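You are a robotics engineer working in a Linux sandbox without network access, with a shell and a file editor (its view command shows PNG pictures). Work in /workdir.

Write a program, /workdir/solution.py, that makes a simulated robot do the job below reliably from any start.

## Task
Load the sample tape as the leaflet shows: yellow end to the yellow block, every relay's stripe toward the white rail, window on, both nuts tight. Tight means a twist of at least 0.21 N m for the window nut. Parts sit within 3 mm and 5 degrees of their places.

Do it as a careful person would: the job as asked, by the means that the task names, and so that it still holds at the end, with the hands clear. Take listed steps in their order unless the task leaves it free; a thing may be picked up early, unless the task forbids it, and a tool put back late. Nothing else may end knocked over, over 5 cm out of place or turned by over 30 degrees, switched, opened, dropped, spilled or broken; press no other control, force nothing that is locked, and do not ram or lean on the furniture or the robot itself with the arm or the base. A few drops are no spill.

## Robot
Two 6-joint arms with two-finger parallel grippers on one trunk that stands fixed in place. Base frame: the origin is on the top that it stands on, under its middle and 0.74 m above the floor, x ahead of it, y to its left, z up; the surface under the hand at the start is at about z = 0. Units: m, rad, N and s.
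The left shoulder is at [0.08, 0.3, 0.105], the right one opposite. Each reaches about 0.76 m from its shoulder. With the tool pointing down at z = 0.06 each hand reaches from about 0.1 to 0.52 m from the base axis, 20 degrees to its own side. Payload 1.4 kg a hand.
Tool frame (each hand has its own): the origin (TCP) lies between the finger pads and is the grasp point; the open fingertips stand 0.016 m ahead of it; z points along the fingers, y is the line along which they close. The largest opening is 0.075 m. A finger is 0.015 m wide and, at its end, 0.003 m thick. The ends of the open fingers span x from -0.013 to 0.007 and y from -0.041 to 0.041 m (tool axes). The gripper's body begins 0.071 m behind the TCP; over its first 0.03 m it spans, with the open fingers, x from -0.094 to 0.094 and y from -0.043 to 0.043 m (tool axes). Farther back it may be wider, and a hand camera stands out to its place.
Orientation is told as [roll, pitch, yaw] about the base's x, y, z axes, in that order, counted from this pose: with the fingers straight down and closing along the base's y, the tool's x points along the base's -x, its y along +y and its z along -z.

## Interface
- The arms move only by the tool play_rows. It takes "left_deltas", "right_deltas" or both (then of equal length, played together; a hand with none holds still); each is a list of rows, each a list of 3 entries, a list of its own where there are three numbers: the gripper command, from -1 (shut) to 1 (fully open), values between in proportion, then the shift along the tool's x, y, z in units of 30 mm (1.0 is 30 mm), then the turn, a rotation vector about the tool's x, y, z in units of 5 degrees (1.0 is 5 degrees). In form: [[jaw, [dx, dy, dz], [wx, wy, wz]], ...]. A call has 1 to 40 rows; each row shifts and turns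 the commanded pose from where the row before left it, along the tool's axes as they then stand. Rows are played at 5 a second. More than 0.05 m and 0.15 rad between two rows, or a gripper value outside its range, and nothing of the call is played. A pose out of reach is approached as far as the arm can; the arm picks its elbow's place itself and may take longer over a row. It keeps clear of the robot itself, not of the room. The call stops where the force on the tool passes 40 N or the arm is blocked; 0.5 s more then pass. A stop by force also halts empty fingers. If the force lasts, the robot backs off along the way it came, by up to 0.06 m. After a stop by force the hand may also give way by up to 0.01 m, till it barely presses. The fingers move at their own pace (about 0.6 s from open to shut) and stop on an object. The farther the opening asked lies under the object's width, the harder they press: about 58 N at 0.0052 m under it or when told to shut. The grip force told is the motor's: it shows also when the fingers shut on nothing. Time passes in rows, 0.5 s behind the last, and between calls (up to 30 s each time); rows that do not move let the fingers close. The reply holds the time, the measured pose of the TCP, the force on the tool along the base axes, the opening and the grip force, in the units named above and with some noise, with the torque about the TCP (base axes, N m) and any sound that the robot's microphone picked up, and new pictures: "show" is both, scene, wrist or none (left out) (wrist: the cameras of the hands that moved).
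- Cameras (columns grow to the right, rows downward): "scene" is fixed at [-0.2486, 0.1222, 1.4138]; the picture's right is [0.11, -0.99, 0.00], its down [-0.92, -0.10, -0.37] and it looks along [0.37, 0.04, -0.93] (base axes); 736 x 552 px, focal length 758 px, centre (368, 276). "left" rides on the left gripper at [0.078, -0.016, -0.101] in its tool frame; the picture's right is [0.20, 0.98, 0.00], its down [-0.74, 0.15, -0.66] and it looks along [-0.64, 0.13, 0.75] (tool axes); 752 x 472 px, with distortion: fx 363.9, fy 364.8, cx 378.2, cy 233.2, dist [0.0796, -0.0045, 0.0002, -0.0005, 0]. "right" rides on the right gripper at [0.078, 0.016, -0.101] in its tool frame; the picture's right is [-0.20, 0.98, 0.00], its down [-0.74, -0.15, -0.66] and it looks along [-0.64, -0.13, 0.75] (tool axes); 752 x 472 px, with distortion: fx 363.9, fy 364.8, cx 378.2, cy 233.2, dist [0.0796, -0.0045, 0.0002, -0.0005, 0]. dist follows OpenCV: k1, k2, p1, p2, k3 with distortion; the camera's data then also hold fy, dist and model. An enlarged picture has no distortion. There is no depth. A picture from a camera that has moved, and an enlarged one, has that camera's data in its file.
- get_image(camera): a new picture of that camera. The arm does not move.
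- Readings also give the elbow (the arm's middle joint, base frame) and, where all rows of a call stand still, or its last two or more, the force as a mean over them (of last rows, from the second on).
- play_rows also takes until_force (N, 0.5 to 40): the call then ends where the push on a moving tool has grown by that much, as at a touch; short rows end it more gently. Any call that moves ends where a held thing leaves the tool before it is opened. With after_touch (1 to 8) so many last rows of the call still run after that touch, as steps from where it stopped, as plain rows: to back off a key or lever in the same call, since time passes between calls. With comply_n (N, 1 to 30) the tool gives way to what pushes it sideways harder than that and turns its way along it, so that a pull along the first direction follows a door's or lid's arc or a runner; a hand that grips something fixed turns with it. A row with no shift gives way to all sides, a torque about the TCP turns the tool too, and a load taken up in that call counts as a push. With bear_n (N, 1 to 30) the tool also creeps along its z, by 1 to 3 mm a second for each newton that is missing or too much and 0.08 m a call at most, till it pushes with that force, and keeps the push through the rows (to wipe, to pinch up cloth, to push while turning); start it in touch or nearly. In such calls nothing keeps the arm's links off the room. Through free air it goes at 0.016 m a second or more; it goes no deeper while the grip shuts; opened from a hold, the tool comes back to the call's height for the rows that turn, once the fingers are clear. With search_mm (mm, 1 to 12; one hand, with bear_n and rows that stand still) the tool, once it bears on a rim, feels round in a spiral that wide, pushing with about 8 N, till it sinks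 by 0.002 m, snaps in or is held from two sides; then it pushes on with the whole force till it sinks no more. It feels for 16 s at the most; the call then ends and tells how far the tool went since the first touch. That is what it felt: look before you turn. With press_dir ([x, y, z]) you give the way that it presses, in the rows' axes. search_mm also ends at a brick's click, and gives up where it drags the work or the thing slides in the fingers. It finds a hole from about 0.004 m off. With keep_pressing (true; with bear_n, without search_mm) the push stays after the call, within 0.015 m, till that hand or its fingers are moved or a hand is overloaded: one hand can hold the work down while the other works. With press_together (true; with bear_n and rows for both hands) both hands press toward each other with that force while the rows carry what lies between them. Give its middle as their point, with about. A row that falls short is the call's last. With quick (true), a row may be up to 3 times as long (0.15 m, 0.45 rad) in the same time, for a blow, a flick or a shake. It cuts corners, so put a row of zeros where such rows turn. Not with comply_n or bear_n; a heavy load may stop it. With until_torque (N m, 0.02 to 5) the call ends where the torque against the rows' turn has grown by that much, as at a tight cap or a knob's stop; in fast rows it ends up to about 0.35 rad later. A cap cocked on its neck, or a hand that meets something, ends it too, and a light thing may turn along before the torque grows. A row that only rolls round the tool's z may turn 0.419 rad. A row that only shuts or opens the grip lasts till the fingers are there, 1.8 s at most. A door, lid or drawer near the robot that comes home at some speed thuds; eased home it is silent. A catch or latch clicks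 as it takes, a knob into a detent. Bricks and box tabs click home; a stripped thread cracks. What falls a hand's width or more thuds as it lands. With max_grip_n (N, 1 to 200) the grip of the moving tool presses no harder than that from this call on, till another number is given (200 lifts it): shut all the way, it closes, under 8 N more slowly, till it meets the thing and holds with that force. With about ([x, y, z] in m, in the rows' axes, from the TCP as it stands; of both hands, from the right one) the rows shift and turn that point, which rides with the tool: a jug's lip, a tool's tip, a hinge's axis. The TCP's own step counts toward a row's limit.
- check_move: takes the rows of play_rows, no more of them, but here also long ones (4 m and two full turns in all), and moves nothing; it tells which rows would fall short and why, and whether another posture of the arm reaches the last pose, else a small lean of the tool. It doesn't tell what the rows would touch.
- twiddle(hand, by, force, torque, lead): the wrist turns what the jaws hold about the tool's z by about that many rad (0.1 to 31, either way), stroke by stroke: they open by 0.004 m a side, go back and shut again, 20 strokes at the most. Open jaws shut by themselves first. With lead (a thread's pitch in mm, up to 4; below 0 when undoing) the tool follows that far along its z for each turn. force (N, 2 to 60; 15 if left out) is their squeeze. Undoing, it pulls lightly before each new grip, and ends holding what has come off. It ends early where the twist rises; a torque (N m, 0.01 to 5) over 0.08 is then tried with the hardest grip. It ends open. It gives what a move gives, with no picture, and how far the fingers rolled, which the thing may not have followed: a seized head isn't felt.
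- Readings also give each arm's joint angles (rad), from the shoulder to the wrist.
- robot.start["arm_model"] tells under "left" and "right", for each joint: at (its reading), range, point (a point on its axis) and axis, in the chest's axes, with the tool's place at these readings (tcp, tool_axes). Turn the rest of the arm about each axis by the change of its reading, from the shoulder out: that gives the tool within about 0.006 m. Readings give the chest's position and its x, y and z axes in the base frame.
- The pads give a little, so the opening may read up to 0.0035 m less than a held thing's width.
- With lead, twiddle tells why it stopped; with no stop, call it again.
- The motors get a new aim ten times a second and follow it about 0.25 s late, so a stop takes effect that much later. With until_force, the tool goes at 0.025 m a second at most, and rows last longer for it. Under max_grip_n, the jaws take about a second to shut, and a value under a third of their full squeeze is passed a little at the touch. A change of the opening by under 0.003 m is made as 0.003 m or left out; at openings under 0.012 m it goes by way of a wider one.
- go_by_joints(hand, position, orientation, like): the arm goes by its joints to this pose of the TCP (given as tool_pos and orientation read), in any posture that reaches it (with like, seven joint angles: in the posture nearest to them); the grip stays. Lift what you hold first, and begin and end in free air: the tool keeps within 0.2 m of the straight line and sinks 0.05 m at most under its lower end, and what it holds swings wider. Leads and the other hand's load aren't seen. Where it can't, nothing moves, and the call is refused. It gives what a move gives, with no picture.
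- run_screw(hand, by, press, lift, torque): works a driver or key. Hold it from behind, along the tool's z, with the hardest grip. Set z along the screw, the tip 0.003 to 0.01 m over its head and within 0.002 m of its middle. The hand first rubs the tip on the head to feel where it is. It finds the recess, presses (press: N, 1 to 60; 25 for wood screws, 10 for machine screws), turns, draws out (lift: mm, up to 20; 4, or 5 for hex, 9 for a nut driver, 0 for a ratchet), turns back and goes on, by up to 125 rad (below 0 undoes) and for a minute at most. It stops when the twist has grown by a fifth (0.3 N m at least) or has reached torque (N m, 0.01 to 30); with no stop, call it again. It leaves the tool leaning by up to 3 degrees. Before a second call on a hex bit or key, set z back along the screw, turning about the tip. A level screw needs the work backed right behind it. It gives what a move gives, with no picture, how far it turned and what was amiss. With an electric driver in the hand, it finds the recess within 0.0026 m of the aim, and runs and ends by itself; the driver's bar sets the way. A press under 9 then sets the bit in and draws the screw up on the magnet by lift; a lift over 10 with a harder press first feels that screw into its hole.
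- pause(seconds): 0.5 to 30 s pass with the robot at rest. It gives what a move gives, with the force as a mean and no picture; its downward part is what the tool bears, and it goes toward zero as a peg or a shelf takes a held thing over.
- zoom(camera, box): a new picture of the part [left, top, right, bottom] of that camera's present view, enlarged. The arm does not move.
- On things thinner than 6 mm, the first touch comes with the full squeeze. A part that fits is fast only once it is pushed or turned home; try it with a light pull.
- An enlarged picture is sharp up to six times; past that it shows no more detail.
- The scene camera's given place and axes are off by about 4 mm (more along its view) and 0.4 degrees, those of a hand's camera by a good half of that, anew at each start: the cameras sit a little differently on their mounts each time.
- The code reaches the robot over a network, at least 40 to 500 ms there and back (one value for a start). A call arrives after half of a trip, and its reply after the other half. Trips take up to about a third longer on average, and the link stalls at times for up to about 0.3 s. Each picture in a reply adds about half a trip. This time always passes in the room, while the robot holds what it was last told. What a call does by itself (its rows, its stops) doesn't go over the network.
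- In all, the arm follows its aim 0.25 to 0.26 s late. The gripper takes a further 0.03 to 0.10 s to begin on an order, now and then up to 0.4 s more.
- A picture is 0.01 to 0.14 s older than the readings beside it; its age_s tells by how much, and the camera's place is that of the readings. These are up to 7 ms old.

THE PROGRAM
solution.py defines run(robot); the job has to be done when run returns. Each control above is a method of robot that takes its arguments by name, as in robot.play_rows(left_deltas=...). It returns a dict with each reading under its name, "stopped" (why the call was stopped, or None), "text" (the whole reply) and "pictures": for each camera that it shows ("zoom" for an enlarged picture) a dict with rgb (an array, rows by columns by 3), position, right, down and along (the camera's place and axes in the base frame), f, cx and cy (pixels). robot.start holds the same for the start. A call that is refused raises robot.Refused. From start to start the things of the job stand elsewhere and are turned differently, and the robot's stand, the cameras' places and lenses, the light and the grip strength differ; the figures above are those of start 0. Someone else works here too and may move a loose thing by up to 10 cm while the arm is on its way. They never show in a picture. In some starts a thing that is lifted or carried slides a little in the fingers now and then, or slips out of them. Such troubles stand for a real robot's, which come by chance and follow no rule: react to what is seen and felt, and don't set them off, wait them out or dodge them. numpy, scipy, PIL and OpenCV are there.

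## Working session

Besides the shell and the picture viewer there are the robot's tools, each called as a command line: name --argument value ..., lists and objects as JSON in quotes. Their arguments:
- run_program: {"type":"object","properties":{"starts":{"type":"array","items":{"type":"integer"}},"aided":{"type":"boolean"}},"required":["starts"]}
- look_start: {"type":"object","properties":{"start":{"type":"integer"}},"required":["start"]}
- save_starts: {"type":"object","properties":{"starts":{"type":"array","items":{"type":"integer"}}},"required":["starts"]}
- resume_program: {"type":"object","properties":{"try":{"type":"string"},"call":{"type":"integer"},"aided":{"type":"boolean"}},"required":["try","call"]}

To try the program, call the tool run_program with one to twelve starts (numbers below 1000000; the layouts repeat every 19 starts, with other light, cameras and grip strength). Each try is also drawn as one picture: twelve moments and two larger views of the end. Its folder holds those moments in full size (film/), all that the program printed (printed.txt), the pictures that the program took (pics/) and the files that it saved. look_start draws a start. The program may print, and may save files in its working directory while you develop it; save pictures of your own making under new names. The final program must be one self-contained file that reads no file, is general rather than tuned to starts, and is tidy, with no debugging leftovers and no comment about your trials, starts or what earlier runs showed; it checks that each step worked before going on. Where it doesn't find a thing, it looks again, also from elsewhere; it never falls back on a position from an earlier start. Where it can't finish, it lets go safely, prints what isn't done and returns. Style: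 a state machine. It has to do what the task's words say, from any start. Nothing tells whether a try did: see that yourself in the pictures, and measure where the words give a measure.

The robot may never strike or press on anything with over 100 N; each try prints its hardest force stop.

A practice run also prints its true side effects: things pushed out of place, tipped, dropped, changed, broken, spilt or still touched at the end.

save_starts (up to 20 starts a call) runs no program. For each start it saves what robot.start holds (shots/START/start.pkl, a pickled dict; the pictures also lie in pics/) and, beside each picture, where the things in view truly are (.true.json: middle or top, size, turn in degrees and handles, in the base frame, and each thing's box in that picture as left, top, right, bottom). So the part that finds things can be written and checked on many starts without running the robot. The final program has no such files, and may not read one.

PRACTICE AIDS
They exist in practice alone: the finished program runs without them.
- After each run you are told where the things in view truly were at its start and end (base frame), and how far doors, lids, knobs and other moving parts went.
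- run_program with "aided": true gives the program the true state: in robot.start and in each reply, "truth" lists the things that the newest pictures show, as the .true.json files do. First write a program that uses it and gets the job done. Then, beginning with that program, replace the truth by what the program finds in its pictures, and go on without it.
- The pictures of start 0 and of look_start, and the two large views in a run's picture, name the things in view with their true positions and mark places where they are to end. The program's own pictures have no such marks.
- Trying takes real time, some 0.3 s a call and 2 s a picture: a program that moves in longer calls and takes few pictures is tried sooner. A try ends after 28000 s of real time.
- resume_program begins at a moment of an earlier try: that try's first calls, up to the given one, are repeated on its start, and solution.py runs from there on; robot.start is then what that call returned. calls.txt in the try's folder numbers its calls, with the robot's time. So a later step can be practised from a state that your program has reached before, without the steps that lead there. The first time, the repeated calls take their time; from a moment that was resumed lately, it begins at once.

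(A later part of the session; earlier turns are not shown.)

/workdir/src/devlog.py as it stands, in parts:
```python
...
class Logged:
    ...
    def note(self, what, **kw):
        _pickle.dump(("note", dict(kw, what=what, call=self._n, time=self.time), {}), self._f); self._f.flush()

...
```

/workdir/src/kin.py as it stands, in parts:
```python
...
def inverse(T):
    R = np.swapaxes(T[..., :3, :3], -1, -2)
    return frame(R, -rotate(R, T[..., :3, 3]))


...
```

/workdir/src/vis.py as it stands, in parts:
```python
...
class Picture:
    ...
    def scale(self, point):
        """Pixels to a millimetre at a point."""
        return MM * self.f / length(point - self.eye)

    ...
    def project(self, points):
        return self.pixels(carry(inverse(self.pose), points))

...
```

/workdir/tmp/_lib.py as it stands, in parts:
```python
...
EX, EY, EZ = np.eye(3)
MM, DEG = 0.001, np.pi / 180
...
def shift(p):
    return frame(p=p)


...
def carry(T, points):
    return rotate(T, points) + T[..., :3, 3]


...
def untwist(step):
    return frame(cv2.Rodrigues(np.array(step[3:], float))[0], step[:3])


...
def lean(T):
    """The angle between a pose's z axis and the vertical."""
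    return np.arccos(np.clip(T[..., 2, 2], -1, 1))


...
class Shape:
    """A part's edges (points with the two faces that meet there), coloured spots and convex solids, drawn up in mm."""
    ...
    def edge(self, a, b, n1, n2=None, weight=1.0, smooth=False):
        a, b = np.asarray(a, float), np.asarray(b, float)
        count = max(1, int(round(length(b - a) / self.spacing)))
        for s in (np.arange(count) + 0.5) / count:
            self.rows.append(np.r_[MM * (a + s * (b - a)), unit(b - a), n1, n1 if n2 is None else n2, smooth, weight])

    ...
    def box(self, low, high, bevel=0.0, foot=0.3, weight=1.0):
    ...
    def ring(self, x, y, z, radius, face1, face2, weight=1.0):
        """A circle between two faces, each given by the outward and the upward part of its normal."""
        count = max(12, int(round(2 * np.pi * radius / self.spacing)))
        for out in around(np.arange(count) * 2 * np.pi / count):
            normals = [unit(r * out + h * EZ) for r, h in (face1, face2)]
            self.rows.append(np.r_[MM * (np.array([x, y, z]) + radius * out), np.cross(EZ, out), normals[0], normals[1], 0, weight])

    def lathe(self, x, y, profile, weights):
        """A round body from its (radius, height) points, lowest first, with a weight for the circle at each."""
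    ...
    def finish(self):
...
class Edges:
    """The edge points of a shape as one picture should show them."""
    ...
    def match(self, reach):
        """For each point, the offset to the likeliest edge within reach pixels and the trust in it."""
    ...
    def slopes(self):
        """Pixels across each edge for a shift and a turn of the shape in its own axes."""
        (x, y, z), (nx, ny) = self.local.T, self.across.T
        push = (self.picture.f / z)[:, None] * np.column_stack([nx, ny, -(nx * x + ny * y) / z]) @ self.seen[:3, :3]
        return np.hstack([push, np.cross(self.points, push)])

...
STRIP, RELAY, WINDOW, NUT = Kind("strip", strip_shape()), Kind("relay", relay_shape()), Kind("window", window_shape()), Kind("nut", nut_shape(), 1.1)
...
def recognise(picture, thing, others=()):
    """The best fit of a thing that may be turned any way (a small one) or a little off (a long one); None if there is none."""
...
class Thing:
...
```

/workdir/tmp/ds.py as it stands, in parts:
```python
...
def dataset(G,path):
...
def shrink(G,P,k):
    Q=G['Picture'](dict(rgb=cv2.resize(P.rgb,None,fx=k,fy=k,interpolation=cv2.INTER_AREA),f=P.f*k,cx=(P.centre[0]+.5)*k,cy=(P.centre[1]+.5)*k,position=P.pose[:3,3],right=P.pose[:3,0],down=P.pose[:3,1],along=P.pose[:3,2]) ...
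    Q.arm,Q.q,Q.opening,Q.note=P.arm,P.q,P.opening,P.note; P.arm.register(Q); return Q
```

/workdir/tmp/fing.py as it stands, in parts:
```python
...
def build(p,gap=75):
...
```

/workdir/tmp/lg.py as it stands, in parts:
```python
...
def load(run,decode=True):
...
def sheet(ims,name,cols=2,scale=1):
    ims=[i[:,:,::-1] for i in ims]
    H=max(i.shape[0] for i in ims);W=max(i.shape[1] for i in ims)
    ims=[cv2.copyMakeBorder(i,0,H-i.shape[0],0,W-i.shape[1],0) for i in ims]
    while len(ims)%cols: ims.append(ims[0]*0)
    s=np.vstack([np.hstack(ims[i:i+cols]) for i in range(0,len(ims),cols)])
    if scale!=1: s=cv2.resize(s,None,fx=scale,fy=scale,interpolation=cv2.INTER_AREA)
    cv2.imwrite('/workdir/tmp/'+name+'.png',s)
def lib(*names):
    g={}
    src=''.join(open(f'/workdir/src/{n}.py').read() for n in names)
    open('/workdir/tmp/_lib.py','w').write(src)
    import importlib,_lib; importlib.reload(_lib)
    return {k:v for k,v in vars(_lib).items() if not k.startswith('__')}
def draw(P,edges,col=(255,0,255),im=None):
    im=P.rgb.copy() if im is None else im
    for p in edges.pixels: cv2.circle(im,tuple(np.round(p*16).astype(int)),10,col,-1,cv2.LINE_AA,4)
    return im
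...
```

```bash
cd /workdir; cat src/arm.py src/devlog.py src/exp6.py
```

```text
# ---------------------------------------------------------------- the arms

class Trouble(Exception):
    """A step did not go as it should."""


class Thing:
    def __init__(self, kind, pose):
        self.kind, self.shape, self.pose = kind, kind.shape, pose

    @property
    def place(self):
        return self.pose[:3, 3]


class Room:
    """What is known to stand on the table."""

    def __init__(self):
        self.things = [Thing(BODY, np.eye(4))]

    def gap(self, points, without=()):
        """How far each point is from the table and the things on it, up to 5 cm."""
        gap = np.minimum(points[..., 2], 0.05)
        for thing in self.things:
            if thing not in without:
                local = carry(inverse(thing.pose), points)
                near = ((local > thing.shape.low - 0.05) & (local < thing.shape.high + 0.05)).all(-1)
                gap[near] = np.minimum(gap[near], thing.shape.gap(local[near]))
        return gap


# An arm's errors: offsets of its six joints, their give under load, the shift of its foot, and a twist of its tool.
GIVE = DEG * np.array([0, 0.15, 0.1, 0.35, 0.35, 0.35])
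ERROR_SPREAD = np.r_[DEG * np.array([1, 1.2, 1.2, 2, 2, 3, 0.001, 0.1, 0.1, 0.3, 0.5, 0.5]), [2 * MM] * 3, [MM] * 3, [0.2 * DEG] * 3]
LINK_MASS = (0, 1.0, 0.9, 0.4, 0.35, 0.7)
PARKED = DEG * np.array([-80, -16, 91, 80, 60, 60])


class Arm:
    """One arm. `read` is the tool's pose as the motors tell it, `pose` where the tool is reckoned to be in truth."""

    def __init__(self, robot, side, room):
        self.robot, self.side, self.room = robot, side, room
        self.kin = Kinematics(robot.start["arm_model"][side], np.array(robot.start["chest position"]))
        self.errors, self.lead = np.zeros(len(ERROR_SPREAD)), np.zeros(6)
        self.take(robot.start)
        self.lens = robot.start["pictures"][side]
        self.mount = self.stated_mount = inverse(self.read) @ camera_pose(self.lens)
        self.aim, self.adrift, self.jaw = self.read, True, FULL_OPENING
        self.held, self.in_hand = None, None

    def take(self, reply):
        side = self.side
        self.read = frame(Rotation.from_euler("xyz", reply[side + "_orientation"]).as_matrix() @ TOOL_DOWN, reply[side + "_tool_pos"])
        self.q, self.opening, self.reply = self.kin.joints(self.read), reply[side + "_opening"], reply

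    def bend(self, q, errors):
        """By how much the joints truly stand off their readings."""
        kin = self.kin
        links = kin.links(q)
        centres = [*((kin.points[k] + kin.points[k + 1]) / 2 for k in range(3)), (kin.points[3] + kin.wrist0) / 2,
                   kin.wrist0, kin.wrist0 + 0.07 * kin.tool0[:3, 2]]
        mass, moment, load = 0, 0, np.zeros(q.shape)
        for k in range(5, 0, -1):
            mass, moment = mass + LINK_MASS[k], moment + LINK_MASS[k] * carry(links[k], centres[k])
            load[..., k] = dot(rotate(links[k], kin.axes[k]), np.cross(moment - mass * carry(links[k], kin.points[k]), -9.81 * EZ))
        return errors[:6] + (GIVE + errors[6:12]) * load

    def true_pose(self, q, errors=None):
        errors = self.errors if errors is None else errors
        return shift(errors[12:15]) @ self.kin.tool(q + self.bend(q, errors)) @ untwist(errors[15:])

    def joints(self, pose):
        """The readings at which the tool truly has this pose."""
        q = self.kin.joints(shift(-self.errors[12:15]) @ pose @ inverse(untwist(self.errors[15:])))
        return q - self.bend(q - self.errors[:6], self.errors)

    @property
    def pose(self):
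        return self.true_pose(self.q)

    def strain(self, pose):
        """0 for a pose in easy reach, growing toward the ends of the joints' ranges, and infinite beyond."""
        q = self.joints(pose)
        margin = np.minimum(self.kin.margin(q), (q[..., 2] - 12 * DEG) / 2)
        return np.where((margin > 4 * DEG) & (np.abs(q[..., 0]) < 125 * DEG), np.exp(-margin / (7 * DEG)), np.inf)

    def play(self, aims, **options):
        """Commands the tool through these poses, in the motors' terms, one row each."""
        for first in range(0, len(aims), 40):
            rows = []
            for aim in aims[first:first + 40]:
                step, self.aim = twist(inverse(self.aim) @ aim), aim
                rows.append([float(np.clip(2 * self.jaw / FULL_OPENING - 1, -1, 1)), (step[:3] / 0.03).tolist(), (step[3:] / (5 * DEG)).tolist()])
            self.take(self.robot.play_rows(**{self.side + "_deltas": rows}, **options))
            if self.reply["stopped"] or "short by" in self.reply["text"]:
                self.aim, self.adrift, self.lead = self.read, True, np.zeros(6)
                raise Trouble("the %s arm stopped: %s" % (self.side, self.reply["stopped"] or "out of reach"))

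    def steps(self, q0, q1, stride=0.04, angle=0.13):
        """Joint angles from q0 to q1, near enough to each other for rows."""
        T = self.kin.tool(np.linspace(q0, q1, 9))
        moves = inverse(T[:-1]) @ T[1:]
        count = 8 * max(length(moves[:, :3, 3]).max() / stride, Rotation.from_matrix(moves[:, :3, :3]).magnitude().max() / angle)
        return np.linspace(q0, q1, int(count) + 2)[1:]

    def outline(self):
        """Points of the hand and of what it holds, in the tool's axes, and the room that each should keep."""
        points, room = hand_points(max(self.jaw, self.opening))
        if self.held:
            extra = carry(self.in_hand, self.held.kind.hull)
            points, room = np.vstack([points, extra]), np.r_[room, np.zeros(len(extra))]
        return points, room

    def travel(self, goal):
        """Goes to a pose, or to joint angles, by the shortest of several routes that keeps clear of things."""
        if self.adrift:
            self.take(self.robot.go_by_joints(hand=self.side, position=self.aim[:3, 3].tolist(),
                                              orientation=Rotation.from_matrix(self.aim[:3, :3] @ TOOL_DOWN).as_euler("xyz").tolist()))
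            self.adrift = False
        start, end = self.kin.joints(self.aim), goal if goal.ndim == 1 else self.joints(goal)
        points, _ = self.outline()

        def raised(q, height):
            T = self.true_pose(q)
            return np.clip(self.joints(shift(max(height - T[2, 3], 0) * EZ) @ T), self.kin.low + 5 * DEG, self.kin.high - 5 * DEG)

        def tucked(q):
            return np.r_[np.clip(q[0], -90 * DEG, 50 * DEG), DEG * np.array([-5, 95, 80, 90]), q[5]]

        def cost(path):
            T = self.true_pose(path)
            where = carry(T[:, None], points)
            gap = np.minimum(self.room.gap(where, [self.held]), where[..., 2] - 0.03)
            wanted = np.minimum(0.03, np.minimum(*(gap[k].min() + 0.3 * length(where - where[k]).max(1) for k in (0, -1))))
            return len(path) + 4000 * np.maximum(wanted - gap.min(1), 0).max()

        routes = [[]] + [[raised(start, h), raised(end, h)] for h in (0.11, 0.15)]
        routes.append([raised(start, 0.13), tucked(start), tucked(end), raised(end, 0.13)])
        routes = [list(zip([start] + via, via + [end])) for via in routes]
        route = min(routes, key=lambda legs: cost(np.vstack([start] + [self.steps(a, b, 0.02, 0.1) for a, b in legs])))
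        self.lead = np.zeros(6)
        self.play(self.kin.tool(np.vstack([self.steps(a, b) for a, b in route] + [end])))

    def aim_for(self, pose):
        aim = self.kin.tool(self.joints(pose))
        return frame(untwist(self.lead)[:3, :3] @ aim[..., :3, :3], aim[..., :3, 3] + self.lead[:3])

    def glide(self, goal, stride=0.012, **options):
        """Goes straight to a pose nearby."""
        start, end = self.aim, self.aim_for(goal)
        distance, angle = apart(start, end)
        count = int(max(distance / stride, angle / 0.08)) + 1
        self.play([between(start, end, (k + 1) / count) for k in range(count)], **options)

    def miss(self, goal):
        """The shift and the turn, in the base's axes, from where the tool is to a pose."""
        pose = self.pose
        return np.r_[goal[:3, 3] - pose[:3, 3], twist(goal @ inverse(pose))[3:]]

    def settle(self, goal, side=MM, height=MM, angle=DEG, tries=5):
        """Goes to a pose nearby and leads the command until the soft joints have truly got there."""
        self.glide(goal)
        for left in range(tries, -1, -1):
            miss = self.miss(goal)
            off = np.repeat([length(miss[:2]) > side, abs(miss[2]) > height, length(miss[3:]) > angle], (2, 1, 3))
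            if not off.any() or not left:
                return not off.any()
            self.lead = np.clip(self.lead + 0.85 * off * miss, *np.outer((-1, 1), [9 * MM] * 3 + [1.5 * DEG] * 3))
            self.glide(goal)

    def fingers(self, opening, **options):
        self.jaw = opening
        self.play([self.aim], **options)

    def look(self, point=None, span=None):
        """A picture from the hand's camera: its whole view, or a span of so many metres about a point."""
        height, width = self.lens["rgb"].shape[:2]
        size = np.array([width, height], float)
        corner = np.zeros(2)
        if point is not None:
            x, y, z = carry(inverse(self.pose @ self.mount), point)
            z = max(z, 0.05)
            part = size * np.clip(span * self.lens["f"] / z / height, 1 / 6, 1)
            middle = np.array([self.lens["cx"], self.lens["cy"]]) + self.lens["f"] * np.array([x, y]) / z
            corner, size = np.clip(middle - part / 2, 0, size - part), part
        reply = self.robot.zoom(camera=self.side, box=[int(v) for v in (*corner, *(corner + size))])
        picture = Picture(reply["pictures"]["zoom"])
        picture.arm, picture.opening = self, self.opening
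        picture.q = self.kin.joints(picture.pose @ inverse(self.stated_mount))
        self.register(picture)
        return picture

    def register(self, picture):
        """Gives a picture of this arm its camera's true place and marks what the hand hides in it."""
        picture.tool = self.true_pose(picture.q)
        picture.pose = picture.tool @ self.mount
        picture.hidden[:] = 0
        hide_fingers(picture, picture.opening)

    def find_mount(self, pictures):
        """Finds how the camera sits on the hand from the fingers in its pictures."""
        for picture in pictures:
            picture.pose = self.mount
            picture.hidden[:] = 0
        fit = Fit(pictures, finger_shape(pictures[0].opening), np.eye(4), (16, 12, 8, 6, 4, 3, 2), [3 * MM] * 3 + [0.25 * DEG] * 3)
        if fit.score > 0.4:
            self.mount = inverse(fit.pose) @ self.mount
        for picture in pictures:
            self.register(picture)
        return fit

    def viewpoints(self, point, distances):
        """Tool poses in reach from which the camera has a point in clear view, their joint angles, and how flat each view is."""
        yaw, way, tilt, distance = (a.ravel() for a in np.meshgrid(
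            np.arange(0, 360, 20) * DEG, np.arange(0, 360, 45) * DEG, np.array([0, 14, 28, 42]) * DEG, distances))
        R = (spin(around(way), tilt) @ spin(EZ, yaw))[:, :3, :3] @ TOOL_DOWN
        T = frame(R, point - rotate(R, carry(self.mount, distance[:, None] * unit([0, -0.3, 1]))))
        T = T[((tilt > 0) | (way == 0)) & (self.strain(T) < 0.5)]
        points, room = self.outline()
        eye = carry(T, self.mount[:3, 3])
        sight = point + np.linspace(0.4, 1, 7)[:, None] * (eye - point)[:, None]
        where = carry(T[:, None], points)
        clear = ((self.room.gap(where, [self.held]) - room).min(1) > 0.018) & (where[..., 2].min(1) > 0.055)
        clear &= self.room.gap(sight, [self.held]).min(1) > 0.01
        return T[clear], self.joints(T[clear]), np.arccos(unit(eye - point)[clear, 2])


def calibrate(arms, sightings, jig):
    """Finds the arms' errors and the jig's pose from sightings of it: (picture, fit, its pose in the camera's axes)."""
    count = len(ERROR_SPREAD)
    play = np.diag(np.square([MM] * 3 + [0.2 * DEG] * 3))
    whiten = np.array([np.linalg.inv(np.linalg.cholesky(np.linalg.inv(fit.information) + play)) for _, fit, _ in sightings])
    owner = np.array([arms.index(picture.arm) for picture, _, _ in sightings])
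    q, seen = np.array([picture.q for picture, _, _ in sightings]), np.array([pose for _, _, pose in sightings])

    def jig_pose(x):
        return shift([x[-3], x[-2], 0]) @ spin(EZ, x[-1])

    def misfit(x):
        off = np.zeros((len(q), 4, 4))
        for k, arm in enumerate(arms):
            mine = owner == k
            if mine.any():
                off[mine] = inverse(jig_pose(x)) @ arm.true_pose(q[mine], ERROR_SPREAD * x[k * count:(k + 1) * count]) @ arm.mount @ seen[mine]
        off = np.einsum("nij,nj->ni", whiten, np.hstack([off[:, :3, 3], Rotation.from_matrix(off[:, :3, :3]).as_rotvec()]))
        return np.r_[(off / (1 + dot(off, off)[:, None] / 40) ** 0.25).ravel(), x[:-3]]

    x = least_squares(misfit, np.r_[np.concatenate([arm.errors / ERROR_SPREAD for arm in arms]), jig.place[:2], heading(jig.pose)], x_scale="jac").x
    for k, arm in enumerate(arms):
        arm.errors = ERROR_SPREAD * x[k * count:(k + 1) * count]
    jig.pose = jig_pose(x)
    return misfit(x)[:6 * len(q)].reshape(-1, 6)


import pickle as _pickle, time as _time


class Logged:
    """Development only: records every call and reply."""
    def __init__(self, robot):
        self._r = robot; self.start = robot.start; self.Refused = robot.Refused
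        self._f = open("log.pkl", "wb"); self._n = 0; self.truth = robot.start.get("truth"); self.time = 0
        self._put("start", {}, robot.start)

    def _put(self, name, kw, r):
        r = dict(r)
        if r.get("pictures"):
            r["pictures"] = {c: dict(p, rgb=cv2.imencode(".png", p["rgb"])[1]) for c, p in r["pictures"].items()}
        _pickle.dump((name, kw, r), self._f); self._f.flush()

    def note(self, what, **kw):
        _pickle.dump(("note", dict(kw, what=what, call=self._n, time=self.time), {}), self._f); self._f.flush()

    def __getattr__(self, name):
        fn = getattr(self._r, name)
        def call(**kw):
            r = fn(**kw); self._n += 1
            self.truth = r.get("truth", self.truth); self.time = r.get("time", self.time)
            self._put(name, kw, r)
            return r
        return call

KINDS = {"tape jig": JIG, "carrier strip": STRIP, "relay": RELAY, "jig window": WINDOW, "window nut": NUT, "leaflet": LEAFLET}
def true_thing(t):
    k = KINDS[t["name"]]; c = np.array(t["centre"]); R = spin(EZ, t["yaw"] * DEG)
    off = {JIG: (0, 0, -c[2]), STRIP: (0, 0, -.0105), WINDOW: (0, 0, -.0125), LEAFLET: (0, -.0965, -c[2])}.get(k, (0, 0, 0))
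    return Thing(k, shift(c) @ R @ shift(off))

def start_fit(P, S, T0, yaws=(-4, -2, 0, 2, 4), reach=70):
    best = None
    for yaw in yaws:
        T = T0 @ spin(EZ, yaw * DEG)
        sc, sh = slide(P, S, T, reach)
        f = Fit([P], S, swung(P, T, sh), reaches=(14, 10, 8, 6, 5, 4, 3, 2))
        if best is None or f.score > best.score: best = f
    return best

def run(robot):
    robot = Logged(robot)
    np.set_printoptions(precision=2, suppress=True, linewidth=160)
    room = Room(); arms = [Arm(robot, s, room) for s in ("left", "right")]
    seen = []
    def gather():
        for t in robot.truth:
            if t["name"] in KINDS and not any(o["name"] == t["name"] and length(np.array(o["centre"]) - t["centre"]) < 0.01 for o in seen):
                seen.append(t); room.things.append(true_thing(t))
    gather()
    def look(arm, tag, *a, **kw):
        robot.note(tag, side=arm.side, opening=arm.opening, **kw); p = arm.look(*a); gather(); return p
    pics = []
    for arm in arms: arm.travel(PARKED)
    for arm in arms:
        mine = []
        for j1 in np.linspace(-81, 48, 6):
            arm.travel(DEG * np.array([j1, -16, 91, 80, 60, 109])); mine.append(look(arm, "surveyA"))
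        for j1 in np.linspace(62, -60, 6):
            arm.travel(DEG * np.array([j1, -3, 83, 82, 108, -102])); mine.append(look(arm, "surveyB"))
        arm.travel(PARKED)
        f = arm.find_mount(mine[:6]); robot.note("mount", side=arm.side, mount=arm.mount, score=f.score)
        pics += mine
    jig = [t for t in room.things if t.kind is JIG][0]; J0 = jig.pose.copy()
    sightings = []
    def sight(p):
        if len(Edges(p, jig.shape, jig.pose).index) > 350:
            f = start_fit(p, jig.shape, jig.pose)
            robot.note("jigfit", score=f.score, count=f.count)
            if f.score > 0.45: sightings.append((p, f, inverse(p.pose) @ f.pose))
    for p in pics[:6] + pics[12:18]: sight(p)
    calibrate(arms, sightings, jig)
    for arm in arms:
        T, q, flat = arm.viewpoints(jig.place + 0.03 * EZ, (0.22, 0.3, 0.4))
        used = [pics[0].q]
        for k in range(5):
            far = np.min([length((q - u) * [1, 1, 1, 1.5, 1.5, 0.6]) for u in used], 0) - 3 * np.maximum(flat - 50 * DEG, 0)
            i = np.argmax(far); used.append(q[i])
            arm.travel(q[i]); sight(look(arm, "cal"))
            res = calibrate(arms, sightings, jig)
        arm.travel(PARKED)
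    robot.note("calib", errors=[a.errors for a in arms], jig=jig.pose, J0=J0, res=res)
    print("jig", twist(inverse(J0) @ jig.pose) * 1000, "res", res.std(0))
    for arm in arms:
        todo = [t for t in room.things if t.kind in (RELAY, NUT, STRIP, WINDOW) and (t.place[1] > 0) == (arm.side == "left")]
        for t in sorted(todo, key=lambda t: t.place[1]):
            big = t.kind in (STRIP, WINDOW)
            T, q, flat = arm.viewpoints(t.place, (0.26, 0.33) if big else (0.19, 0.23, 0.28))
            if not len(T): print("no view", t.kind.name, t.place); continue
            d = length(carry(T, arm.mount[:3, 3]) - t.place)
            i = np.argmin(np.abs(flat - 30 * DEG) * 2 + 0.4 * np.abs(q - arm.q).max(1) + 4 * d)
            try: arm.travel(q[i])
            except Trouble as e: print(e); continue
            look(arm, "inspect", t.place, 0.3 if big else 0.07, kind=t.kind.name, pose=t.pose, truth=seen[room.things.index(t) - 1])
        arm.travel(PARKED)
    robot.note("things", seen=seen)
```

```bash
cd /workdir; cat tmp/lg.py tmp/ds.py tmp/v3.py tmp/fake.py tmp/geo.py; ls runs; ls shots/0 shots/0/pics; python -c "
import json;d=json.load(open('shots/0/pics/'+[f for f in __import__('os').listdir('shots/0/pics') if 'scene' in f and 'true' in f][0]));print(json.dumps(d)[:3000])"
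```

```text
import pickle,cv2,numpy as np,glob,sys
sys.path.insert(0,'/workdir/src')
def load(run,decode=True):
    if isinstance(run,int): run=glob.glob(f'/workdir/runs/{run:03d}_*')[0]
    out=[]
    with open(run+'/log.pkl','rb') as f:
        while True:
            try: e=pickle.load(f)
            except Exception: break
            out.append(e)
    return out
def pic(r,c=None):
    p=r['pictures']; p=dict(p[c] if c else list(p.values())[0]); p['rgb']=cv2.imdecode(p['rgb'],1); return p
def tagged(log):
    d={};t=None
    for n,kw,r in log:
        if n=='note': t=kw['what']; d[t]=[]
        elif n in('get_image','zoom') and t: d[t].append(pic(r))
    return d
def sheet(ims,name,cols=2,scale=1):
    ims=[i[:,:,::-1] for i in ims]
    H=max(i.shape[0] for i in ims);W=max(i.shape[1] for i in ims)
    ims=[cv2.copyMakeBorder(i,0,H-i.shape[0],0,W-i.shape[1],0) for i in ims]
    while len(ims)%cols: ims.append(ims[0]*0)
    s=np.vstack([np.hstack(ims[i:i+cols]) for i in range(0,len(ims),cols)])
    if scale!=1: s=cv2.resize(s,None,fx=scale,fy=scale,interpolation=cv2.INTER_AREA)
    cv2.imwrite('/workdir/tmp/'+name+'.png',s)
def lib(*names):
    g={}
    src=''.join(open(f'/workdir/src/{n}.py').read() for n in names)
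    open('/workdir/tmp/_lib.py','w').write(src)
    import importlib,_lib; importlib.reload(_lib)
    return {k:v for k,v in vars(_lib).items() if not k.startswith('__')}
def draw(P,edges,col=(255,0,255),im=None):
    im=P.rgb.copy() if im is None else im
    for p in edges.pixels: cv2.circle(im,tuple(np.round(p*16).astype(int)),10,col,-1,cv2.LINE_AA,4)
    return im
def truth(i):
    import json
    out=[]
    for c in ('scene','left','right'):
        for t in json.load(open(f'/workdir/shots/{i%19}/pics/000_{c}.true.json'))['things']:
            if not any(o['name']==t['name'] and o['centre']==t['centre'] for o in out): out.append(t)
    return out
from lg import *
class R0:
    def __init__(s,start): s.start=start
def dataset(G,path):
    log=load(path); start=log[0][2]
    for c in start['pictures']: start['pictures'][c]=pic(start,c)
    room=G['Room'](); arms={s:G['Arm'](R0(start),s,room) for s in('left','right')}
    D=dict(arms=arms,room=room,pics=[]); last=None
    for n,kw,r in log:
        if n=='note':
            if kw['what']=='mount': arms[kw['side']].mount=kw['mount']; D['mount'+kw['side']]=kw
            elif kw['what']=='calib': arms['left'].errors,arms['right'].errors=kw['errors']; D['calib']=kw
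            elif kw['what']=='things': D['truth']=kw['seen']
            elif 'side' in kw: last=kw
        elif n=='zoom':
            P=G['Picture'](pic(r)); a=arms[last['side']]; P.arm=a; P.opening=last['opening']; P.q=a.kin.joints(P.pose@G['inverse'](a.stated_mount)); P.note=last; P.tag=last['what']; D['pics'].append(P)
    for P in D['pics']: P.arm.register(P)
    return D
def shrink(G,P,k):
    Q=G['Picture'](dict(rgb=cv2.resize(P.rgb,None,fx=k,fy=k,interpolation=cv2.INTER_AREA),f=P.f*k,cx=(P.centre[0]+.5)*k,cy=(P.centre[1]+.5)*k,position=P.pose[:3,3],right=P.pose[:3,0],down=P.pose[:3,1],along=P.pose[:3,2]))
    Q.arm,Q.q,Q.opening,Q.note=P.arm,P.q,P.opening,P.note; P.arm.register(Q); return Q
from ds import *
import time
G=lib('kin','vis','parts','hand','rec','arm'); globals().update(G)
np.set_printoptions(precision=1,suppress=True,linewidth=170)
ims=[]; K={k.name:k for k in(RELAY,NUT,STRIP,WINDOW)}
for p in sorted(glob.glob('/workdir/runs/010_*')):
    D=dataset(G,p); C=D['calib']['jig']@inverse(D['calib']['J0'])
    for kind in sys.argv[1:]:
      for P in [P for P in D['pics'] if P.tag=='inspect' and P.note['kind']==kind]:
        small=kind in('relay','nut')
        Q=shrink(G,P,.6) if small else P; tr=P.note['truth']; T0=C@P.note['pose']
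        if small: T0=shift([T0[0,3],T0[1,3],.013])
        t=time.time(); fits=recognise(Q,Thing(K[kind],T0)); t=time.time()-t; f=fits[0]
        alt=[g.score for g in fits if (apart(g.pose,f.pose)[1] if kind!='nut' else np.arccos(min(1,g.pose[:3,2]@f.pose[:3,2])))>20*DEG]
        cen=carry(inverse(C)@f.pose,[0,0,{'strip':.0105,'window':.0125}.get(kind,0)])
        print(p[-2:],kind,'%.2f alt %.2f'%(f.score,max(alt+[0])),(cen-tr['centre'])*1000,'tilt %.0f/%d'%(lean(f.pose)/DEG,tr['tilt']),'yaw %.0f'%(wrap(heading(inverse(C)@f.pose)-tr['yaw']*DEG)/DEG),np.array(list(f.colours.values())),'%.1fs'%t)
        im=draw(Q,Edges(Q,K[kind].shape,f.pose)); u,v=Q.project(f.pose[:3,3])
        ims.append(cv2.getRectSubPix(im,(156,156),(float(u),float(v))) if small else im)
sheet(ims,'a',cols=10 if small else 3,scale=1 if small else .68)
"""Crude stand-in for the robot (no physics, black pictures) to catch crashes."""
from lg import *
class Fake:
    Refused=type('Refused',(Exception,),{})
    def __init__(s,G,i):
        s.G=G; s.start=pickle.load(open(f'/workdir/shots/{i}/start.pkl','rb')); s.start['truth']=truth(i); s.n=0; s.rows=0
        from scipy.spatial.transform import Rotation as R; s.R=R
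        s.T={a:G['frame'](R.from_euler('xyz',s.start[a+'_orientation']).as_matrix()@G['TOOL_DOWN'],s.start[a+'_tool_pos']) for a in('left','right')}
        s.M={a:G['inverse'](s.T[a])@G['camera_pose'](s.start['pictures'][a]) for a in s.T}; s.o={a:.075 for a in s.T}
    def reply(s):
        r=dict(stopped=None,text='',time=s.rows*.2+s.n*.7); s.n+=1
        for a,T in s.T.items(): r[a+'_tool_pos']=T[:3,3].tolist(); r[a+'_orientation']=s.R.from_matrix(T[:3,:3]@s.G['TOOL_DOWN']).as_euler('xyz').tolist(); r[a+'_opening']=s.o[a]
        return r
    def play_rows(s,**kw):
        for a in s.T:
            for j,d,w in kw.get(a+'_deltas',[]):
                d=np.array(d)*.03; w=np.radians(w)*5; assert np.linalg.norm(d)<=.05 and np.linalg.norm(w)<=.15,(d,w)
                s.T[a]=s.T[a]@s.G['untwist'](np.r_[d,w]); s.o[a]=(j+1)*.0375; s.rows+=1
        return s.reply()
    def go_by_joints(s,**kw): return s.reply()
    def zoom(s,camera,box):
        C=s.T[camera]@s.M[camera]; k=752/(box[2]-box[0])
        return dict(pictures=dict(zoom=dict(rgb=np.zeros((472,752,3),np.uint8),position=C[:3,3],right=C[:3,0],down=C[:3,1],along=C[:3,2],f=370*k,cx=(378-box[0])*k,cy=(233-box[1])*k)))
from lg import *
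globals().update(lib('kin','vis'))
np.set_printoptions(precision=2,suppress=True,linewidth=170)
def bundle(build,P0,pics,poses,fixed,iters=(8,6,4,3,3,2,2),groups=None):
    import _lib
    p=dict(P0); keys=[k for k in p if k not in fixed]
    for reach in iters:
        counts=[]
        def rec(x): c=round(x); counts.append(c); return c
        _lib.round=rec; S=build(p)
        def rebuild(q):
            it=iter(counts); _lib.round=lambda x: next(it); s=build(q); return s
        dS={k:rebuild(dict(p,**{k:p[k]+0.01})) for k in keys}; del _lib.round
        n=len(keys); gi=groups or list(range(len(pics))); N=n+6*(max(gi)+1); A=[];bb=[];W=[]
        for i,P,T in zip(gi,pics,poses):
            e=Edges(P,S,T)
            if len(e.index)<3: continue
            off,tr=e.match(reach); J=e.slopes()
            M=np.zeros((len(off),N)); M[:,n+6*i:n+6*i+6]=J
            for j,k in enumerate(keys):
                M[:,j]=(J[:,:3]*(dS[k].points[e.index]-e.points)/0.01).sum(1)
            A.append(M);bb.append(off);W.append(tr*e.weight)
        A=np.vstack(A);bb=np.concatenate(bb);W=np.concatenate(W); x=np.zeros(N)
        for _ in range(5):
            w=W/(1+((bb-A@x)/(0.35*reach))**2)**2
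            H=A.T@(A*w[:,None])+np.diag([0.5]*n+[10]*(N-n)); x=np.linalg.solve(H,A.T@(w*bb))
        for j,k in enumerate(keys): p[k]+=x[j]
        poses=[T@untwist(x[n+6*i:n+6*i+6]) for i,T in zip(gi,poses)]
    print({k:round(float(v),2) for k,v in p.items()}, 'rms',round(np.sqrt((w*(bb-A@x)**2).sum()/w.sum()),3))
    return p,poses
def hide_fingers(P,side='left'):
    polys=[np.array([(30,350),(205,200),(250,150),(278,152),(274,200),(235,400),(235,472),(30,472)]),np.array([(445,472),(452,220),(470,188),(486,192),(515,245),(660,420),(660,472)]),np.array([(100,472),(150,400),(380,370),(700,400),(700,472)])]
    for q in polys:
        q=(q-[378.2,233.2])/364*[1 if side=='left' else -1,1]*P.f+P.centre
        cv2.fillPoly(P.hidden,[q.astype(np.int32)],1)
def start_fit(P,S,T0,yaws=(-4,-2,0,2,4),reach=70):
    best=None
    for yaw in yaws:
        T=T0@frame(turn(EZ*np.radians(yaw)))
        sc,sh=slide(P,S,T,reach)
        f=Fit([P],S,swung(P,T,sh),reaches=(14,10,8,6,5,4,3,2))
        if best is None or f.score>best.score: best=f
    return best
002_start1
003_start2
004_start2
005_start5
006_start12
007_start1
007_start15
007_start6
008_start12
009_start12
010_start0
010_start10
010_start12
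010_start15
010_start3
010_start5
shots/0:
pics
start.pkl

shots/0/pics:
000_left.json
000_left.png
000_left.true.json
000_right.json
000_right.png
000_right.true.json
000_scene.json
000_scene.png
000_scene.true.json
{"time_s": 0.0, "things": [{"name": "tape jig", "centre": [0.289, 0.244, 0.029], "size": [0.276, 0.09, 0.059], "yaw": -88.0, "tilt": 0, "foot_top_z": [0.0, 0.059], "box": [268, 257, 410, 311]}, {"name": "carrier strip", "centre": [0.194, 0.507, 0.017], "size": [0.212, 0.044, 0.021], "yaw": -171.0, "tilt": 4, "foot_top_z": [-0.001, 0.034], "box": [187, 260, 211, 366]}, {"name": "relay", "centre": [0.452, 0.246, 0.009], "size": [0.016, 0.024, 0.018], "yaw": 6.0, "tilt": 0, "foot_top_z": [0.0, 0.018], "box": [343, 206, 355, 216]}, {"name": "relay", "centre": [0.462, 0.1, 0.009], "size": [0.016, 0.024, 0.018], "yaw": 103.0, "tilt": 0, "foot_top_z": [0.0, 0.018], "box": [415, 206, 424, 220]}, {"name": "relay", "centre": [0.409, -0.258, 0.009], "size": [0.016, 0.024, 0.018], "yaw": -9.0, "tilt": 0, "foot_top_z": [0.0, 0.018], "box": [586, 248, 600, 260]}, {"name": "relay", "centre": [0.297, -0.176, 0.017], "size": [0.016, 0.024, 0.018], "yaw": -4.0, "tilt": 0, "foot_top_z": [0.008, 0.026], "box": [545, 294, 559, 306]}, {"name": "relay", "centre": [0.224, 0.07, 0.014], "size": [0.016, 0.024, 0.018], "yaw": -2.0, "tilt": 32, "foot_top_z": [0.0, 0.028], "box": [416, 317, 432, 328]}, {"name": "relay", "centre": [0.363, -0.042, 0.017], "size": [0.016, 0.024, 0.018], "yaw": -94.0, "tilt": 0, "foot_top_z": [0.008, 0.026], "box": [480, 255, 491, 270]}, {"name": "relay", "centre": [0.365, -0.108, 0.017], "size": [0.016, 0.024, 0.018], "yaw": -166.0, "tilt": 0, "foot_top_z": [0.008, 0.026], "box": [511, 259, 526, 270]}, {"name": "relay", "centre": [0.471, -0.015, 0.017], "size":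 [0.016, 0.024, 0.018], "yaw": 173.0, "tilt": 0, "foot_top_z": [0.008, 0.026], "box": [469, 207, 482, 219]}, {"name": "jig window", "centre": [0.261, 0.612, 0.021], "size": [0.272, 0.052, 0.025], "yaw": 7.0, "tilt": 0, "foot_top_z": [0.008, 0.033], "box": [135, 215, 175, 343]}, {"name": "window nut", "centre": [0.464, 0.193, 0.009], "size": [0.029, 0.029, 0.018], "yaw": 117.0, "tilt": 0, "foot_top_z": [0.0, 0.018], "box": [368, 200, 382, 215]}, {"name": "window nut", "centre": [0.291, -0.296, 0.009], "size": [0.029, 0.029, 0.018], "yaw": -154.0, "tilt": 0, "foot_top_z": [0.0, 0.018], "box": [604, 302, 621, 318]}, {"name": "leaflet", "centre": [0.607, 0.222, 0.133], "size": [0.42, 0.193, 0.265], "yaw": -91.0, "tilt": 0, "foot_top_z": [0.0, 0.265], "box": [262, 37, 485, 199]}, {"name": "relay kit board", "centre": [0.354, -0.075, 0.004], "size": [0.28, 0.26, 0.008], "yaw": -88.0, "tilt": 0, "foot_top_z": [0.0, 0.008], "box": [429, 208, 572, 338]}, {"name": "window kit board", "centre": [0.351, 0.543, 0.004], "size": [0.28, 0.26, 0.008], "yaw": -88.0, "tilt": 0, "foot_top_z": [0.0, 0.008], "box": [119, 180, 275, 306]}]}
```

View /workdir/start0/pics/000_scene.png

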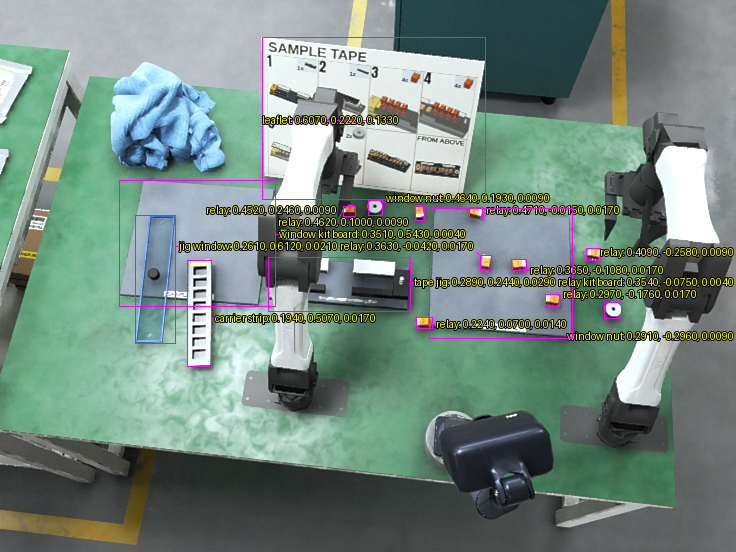

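```bash
cd /workdir/tmp; cat > v4.py <<'E'
from ds import *
G=lib('kin','vis','parts','hand','rec','arm'); globals().update(G)
ims=[];keep=[]
for p in sorted(glob.glob('/workdir/runs/010_*')):
    D=dataset(G,p); C=D['calib']['jig']@inverse(D['calib']['J0'])
    for P in [P for P in D['pics'] if P.tag=='inspect' and P.note['kind'] in('relay','nut')]:
        T0=C@P.note['pose']; u,v=P.project(T0[:3,3])
        keep.append((P.note['kind'],P.note['truth']['tilt'],P.scale(T0[:3,3]),cv2.getRectSubPix(P.rgb,(300,300),(float(u),float(v)))))
r=[k for k in keep if k[0]=='relay']; n=[k for k in keep if k[0]=='nut']
print(np.round([k[2] for k in keep],1))
sel=[k for k in r if k[1]>10][:7]+[k for k in r if k[1]<10][::8][:5]+[k for k in n if k[1]>10]+[k for k in n if k[1]<10][:2]
sheet([k[3] for k in sel[:15]],'a',cols=5)
E
python v4.py
```

```text
[6.4 6.6 6.6 6.5 6.4 6.4 6.4 6.6 6.6 6.5 6.4 6.4 6.4 6.5 6.5 6.5 6.4 6.4
 6.5 6.3 6.5 6.5 6.4 6.5 6.5 6.4 6.5 6.6 6.5 6.5 6.5 6.5 6.5 6.6 6.6 6.5
 6.5 6.5 6.5 6.5 6.5 6.5 6.4 6.5 6.4 6.4 6.4 6.4 6.4 6.4 6.6 6.4 6.3 6.4
 6.4 6.5 6.5 6.4 6.4 6.6]
```

View /workdir/tmp/a.png

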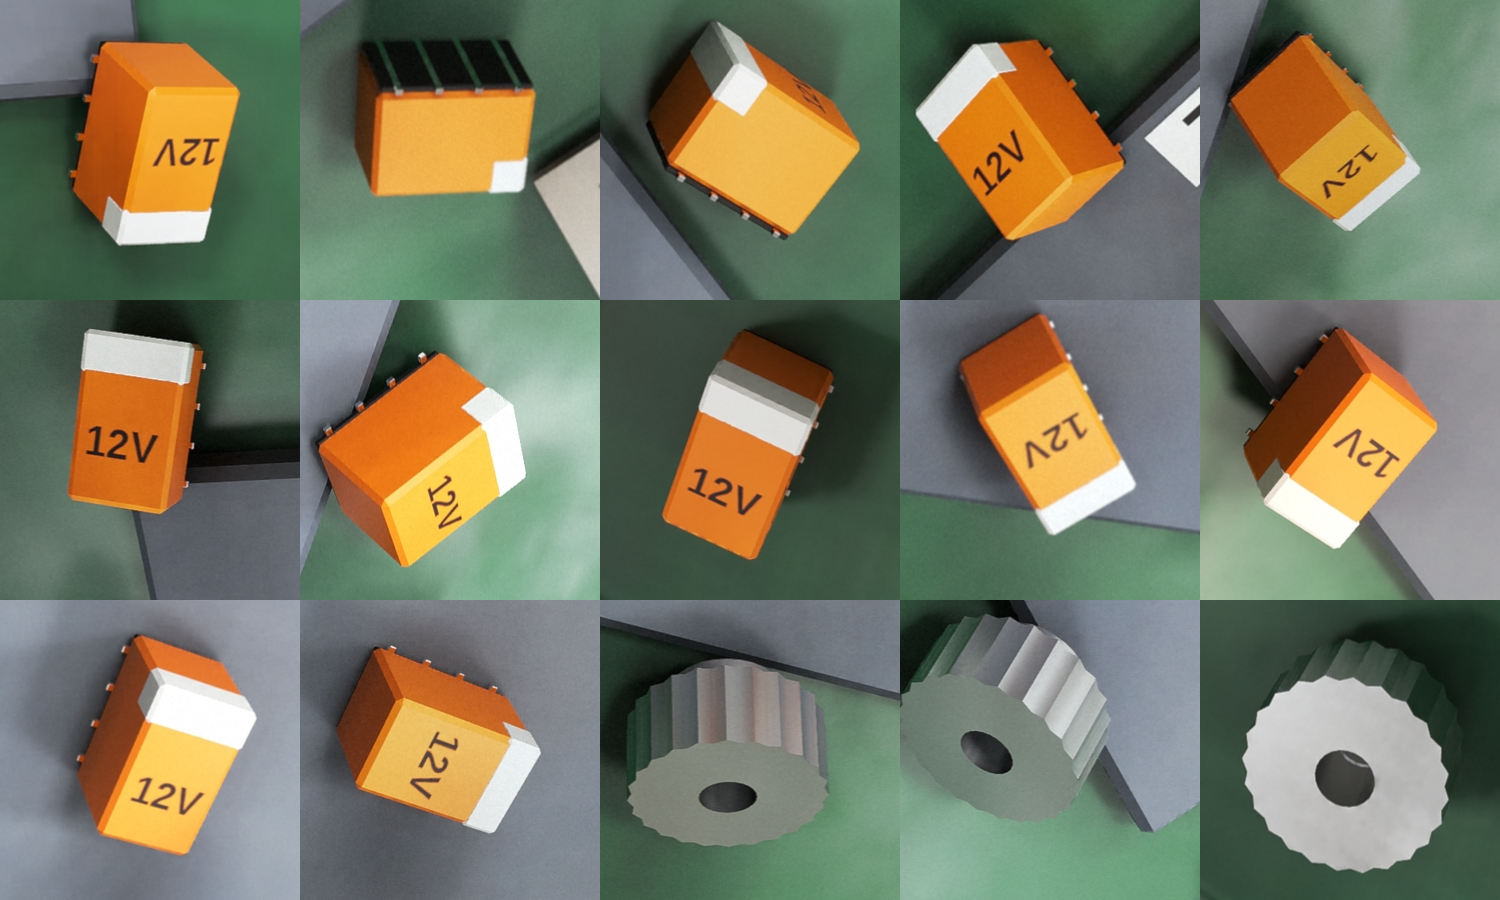

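```bash
cd /workdir/tmp; cat > geo2.py <<'E'
from ds import *
import _lib
G=lib('kin','vis','parts','hand','rec','arm'); globals().update(G)
np.set_printoptions(precision=2,suppress=True,linewidth=170)
def bundle(build,P0,pics,poses,priors,fixed,iters=(8,6,5,4,3,3,3,3),sig=(.002,.1)):
    import _lib
    p=dict(P0); keys=[k for k in p if k not in fixed]
    for reach in iters:
        counts=[]
        def rec(x): c=round(x); counts.append(c); return c
        _lib.round=rec; S=build(p)
        def rebuild(q):
            it=iter(counts); _lib.round=lambda x: next(it); s=build(q); return s
        dS={k:rebuild(dict(p,**{k:p[k]+0.01})) for k in keys}; del _lib.round
        n=len(keys); N=n+6*len(pics); A=[];bb=[];W=[]
        for i,(P,T) in enumerate(zip(pics,poses)):
            e=Edges(P,S,T)
            off,tr=e.match(reach); J=e.slopes()
            M=np.zeros((len(off),N)); M[:,n+6*i:n+6*i+6]=J
            for j,k in enumerate(keys): M[:,j]=(J[:,:3]*(dS[k].points[e.index]-e.points)/0.01).sum(1)
            A.append(M);bb.append(off);W.append(tr*e.weight)
        A=np.vstack(A);bb=np.concatenate(bb);W=np.concatenate(W); x=np.zeros(N)
        pr=np.r_[[0.05]*n,np.tile([sig[0]**-2]*3+[sig[1]**-2]*3,len(pics))]
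        dr=np.r_[np.zeros(n),np.concatenate([np.r_[-carry(inverse(T),q),0,0,0] for T,q in zip(poses,priors)])]
        for _ in range(5):
            w=W/(1+((bb-A@x)/(0.35*reach))**2)**2/4
            H=A.T@(A*w[:,None])+np.diag(pr); x=np.linalg.solve(H,A.T@(w*bb)-pr*dr)
        for j,k in enumerate(keys): p[k]+=x[j]
        poses=[T@untwist(x[n+6*i:n+6*i+6]) for i,T in enumerate(poses)]
    print({k:round(float(v),2) for k,v in p.items()}, 'rms',round(np.sqrt((w*(bb-A@x)**2).sum()/w.sum()),3))
    d=np.array([T[:3,3]-q for T,q in zip(poses,priors)])*1000; print('off mean',d.mean(0),'sd',d.std(0),'lean',np.median([lean(T) for T in poses])/DEG)
    return p,poses
def collect(kind):
    pics=[];poses=[];pri=[]
    for p in sorted(glob.glob('/workdir/runs/010_*')):
        D=dataset(G,p); C=D['calib']['jig']@inverse(D['calib']['J0'])
        for P in [P for P in D['pics'] if P.tag=='inspect' and P.note['kind']==kind]:
            T0=C@P.note['pose']; Q=shrink(G,P,.6)
            f=recognise(Q,Thing({'relay':RELAY,'nut':NUT}[kind],shift([T0[0,3],T0[1,3],.013])))[0]
            if abs(lean(f.pose)/DEG-P.note['truth']['tilt'])<10: pics.append(P);poses.append(f.pose);pri.append(T0[:3,3])
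    return pics,poses,pri
def relay(p):
    s=Shape(.7); X,Y,Z,B,b,sy,sz,e=(p[k] for k in('X','Y','Z','B','b','sy','sz','e'))
    s.box((-X,-Y,B),(X,Y,Z),b,foot=1)
    s.rows=[r for r in s.rows if not(r[1]>5.5e-3 and r[2]>2.5e-3)] if 0 else s.rows
    s.edge((-7,sy,Z+e),(7,sy,Z+e),EZ,weight=2); s.edge((-7,Y+e,sz),(7,Y+e,sz),EY,weight=2)
    for side in(-1,1):
        s.edge((side*(X+e),sy,4),(side*(X+e),sy,8),side*EX,weight=2); s.edge((side*(X+e),7,sz),(side*(X+e),11,sz),side*EX,weight=2)
    return s.finish()
def nut(p):
    s=Shape(.5); s.lathe(0,0,[(9,-9),(9,p['B']-.01),(p['R'],p['B']),(p['R'],p['Z'])],(0,0,1,1)); s.ring(0,0,p['Z'],p['h'],(0,1),(0,1),3); return s.finish()
if __name__=='__main__':
    pics,poses,pri=collect('relay'); print(len(pics))
    p,poses=bundle(relay,dict(X=8,Y=12,Z=9,B=-7.5,b=.8,sy=6.6,sz=3.6,e=.05),pics,poses,pri,['e','Z'])
    ims=[]
    for P,T in list(zip(pics,poses))[::5]:
        u,v=P.project(T[:3,3]); ims.append(cv2.resize(cv2.getRectSubPix(draw(P,Edges(P,relay(p),T),(0,0,255)),(230,230),(float(u),float(v))),None,fx=1.6,fy=1.6))
    pics,poses,pri=collect('nut'); print(len(pics))
    p,poses=bundle(nut,dict(R=14.2,Z=9,B=-3,h=4.2),pics,poses,pri,['Z'],iters=(8,6,5,5,5,5,5))
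    for P,T in list(zip(pics,poses))[::6]:
        u,v=P.project(T[:3,3]); ims.append(cv2.resize(cv2.getRectSubPix(draw(P,Edges(P,nut(p),T),(0,0,255)),(260,260),(float(u),float(v))),None,fx=1.4,fy=1.4))
    sheet(ims,'a',cols=4)
E
python geo2.py
```

```text
47
{'X': 7.44, 'Y': 11.94, 'Z': 9.0, 'B': -8.21, 'b': 0.8, 'sy': 6.45, 'sz': 3.38, 'e': 0.05} rms 0.344
off mean [-1.43 -0.07 -0.77] sd [1.86 1.36 2.07] lean 0.9820904423182809
12
{'R': 14.59, 'Z': 9.0, 'B': -2.81, 'h': 4.24} rms 0.679
off mean [-1.91 -0.34 -0.66] sd [2.47 1.47 2.49] lean 1.2505191031876246
```

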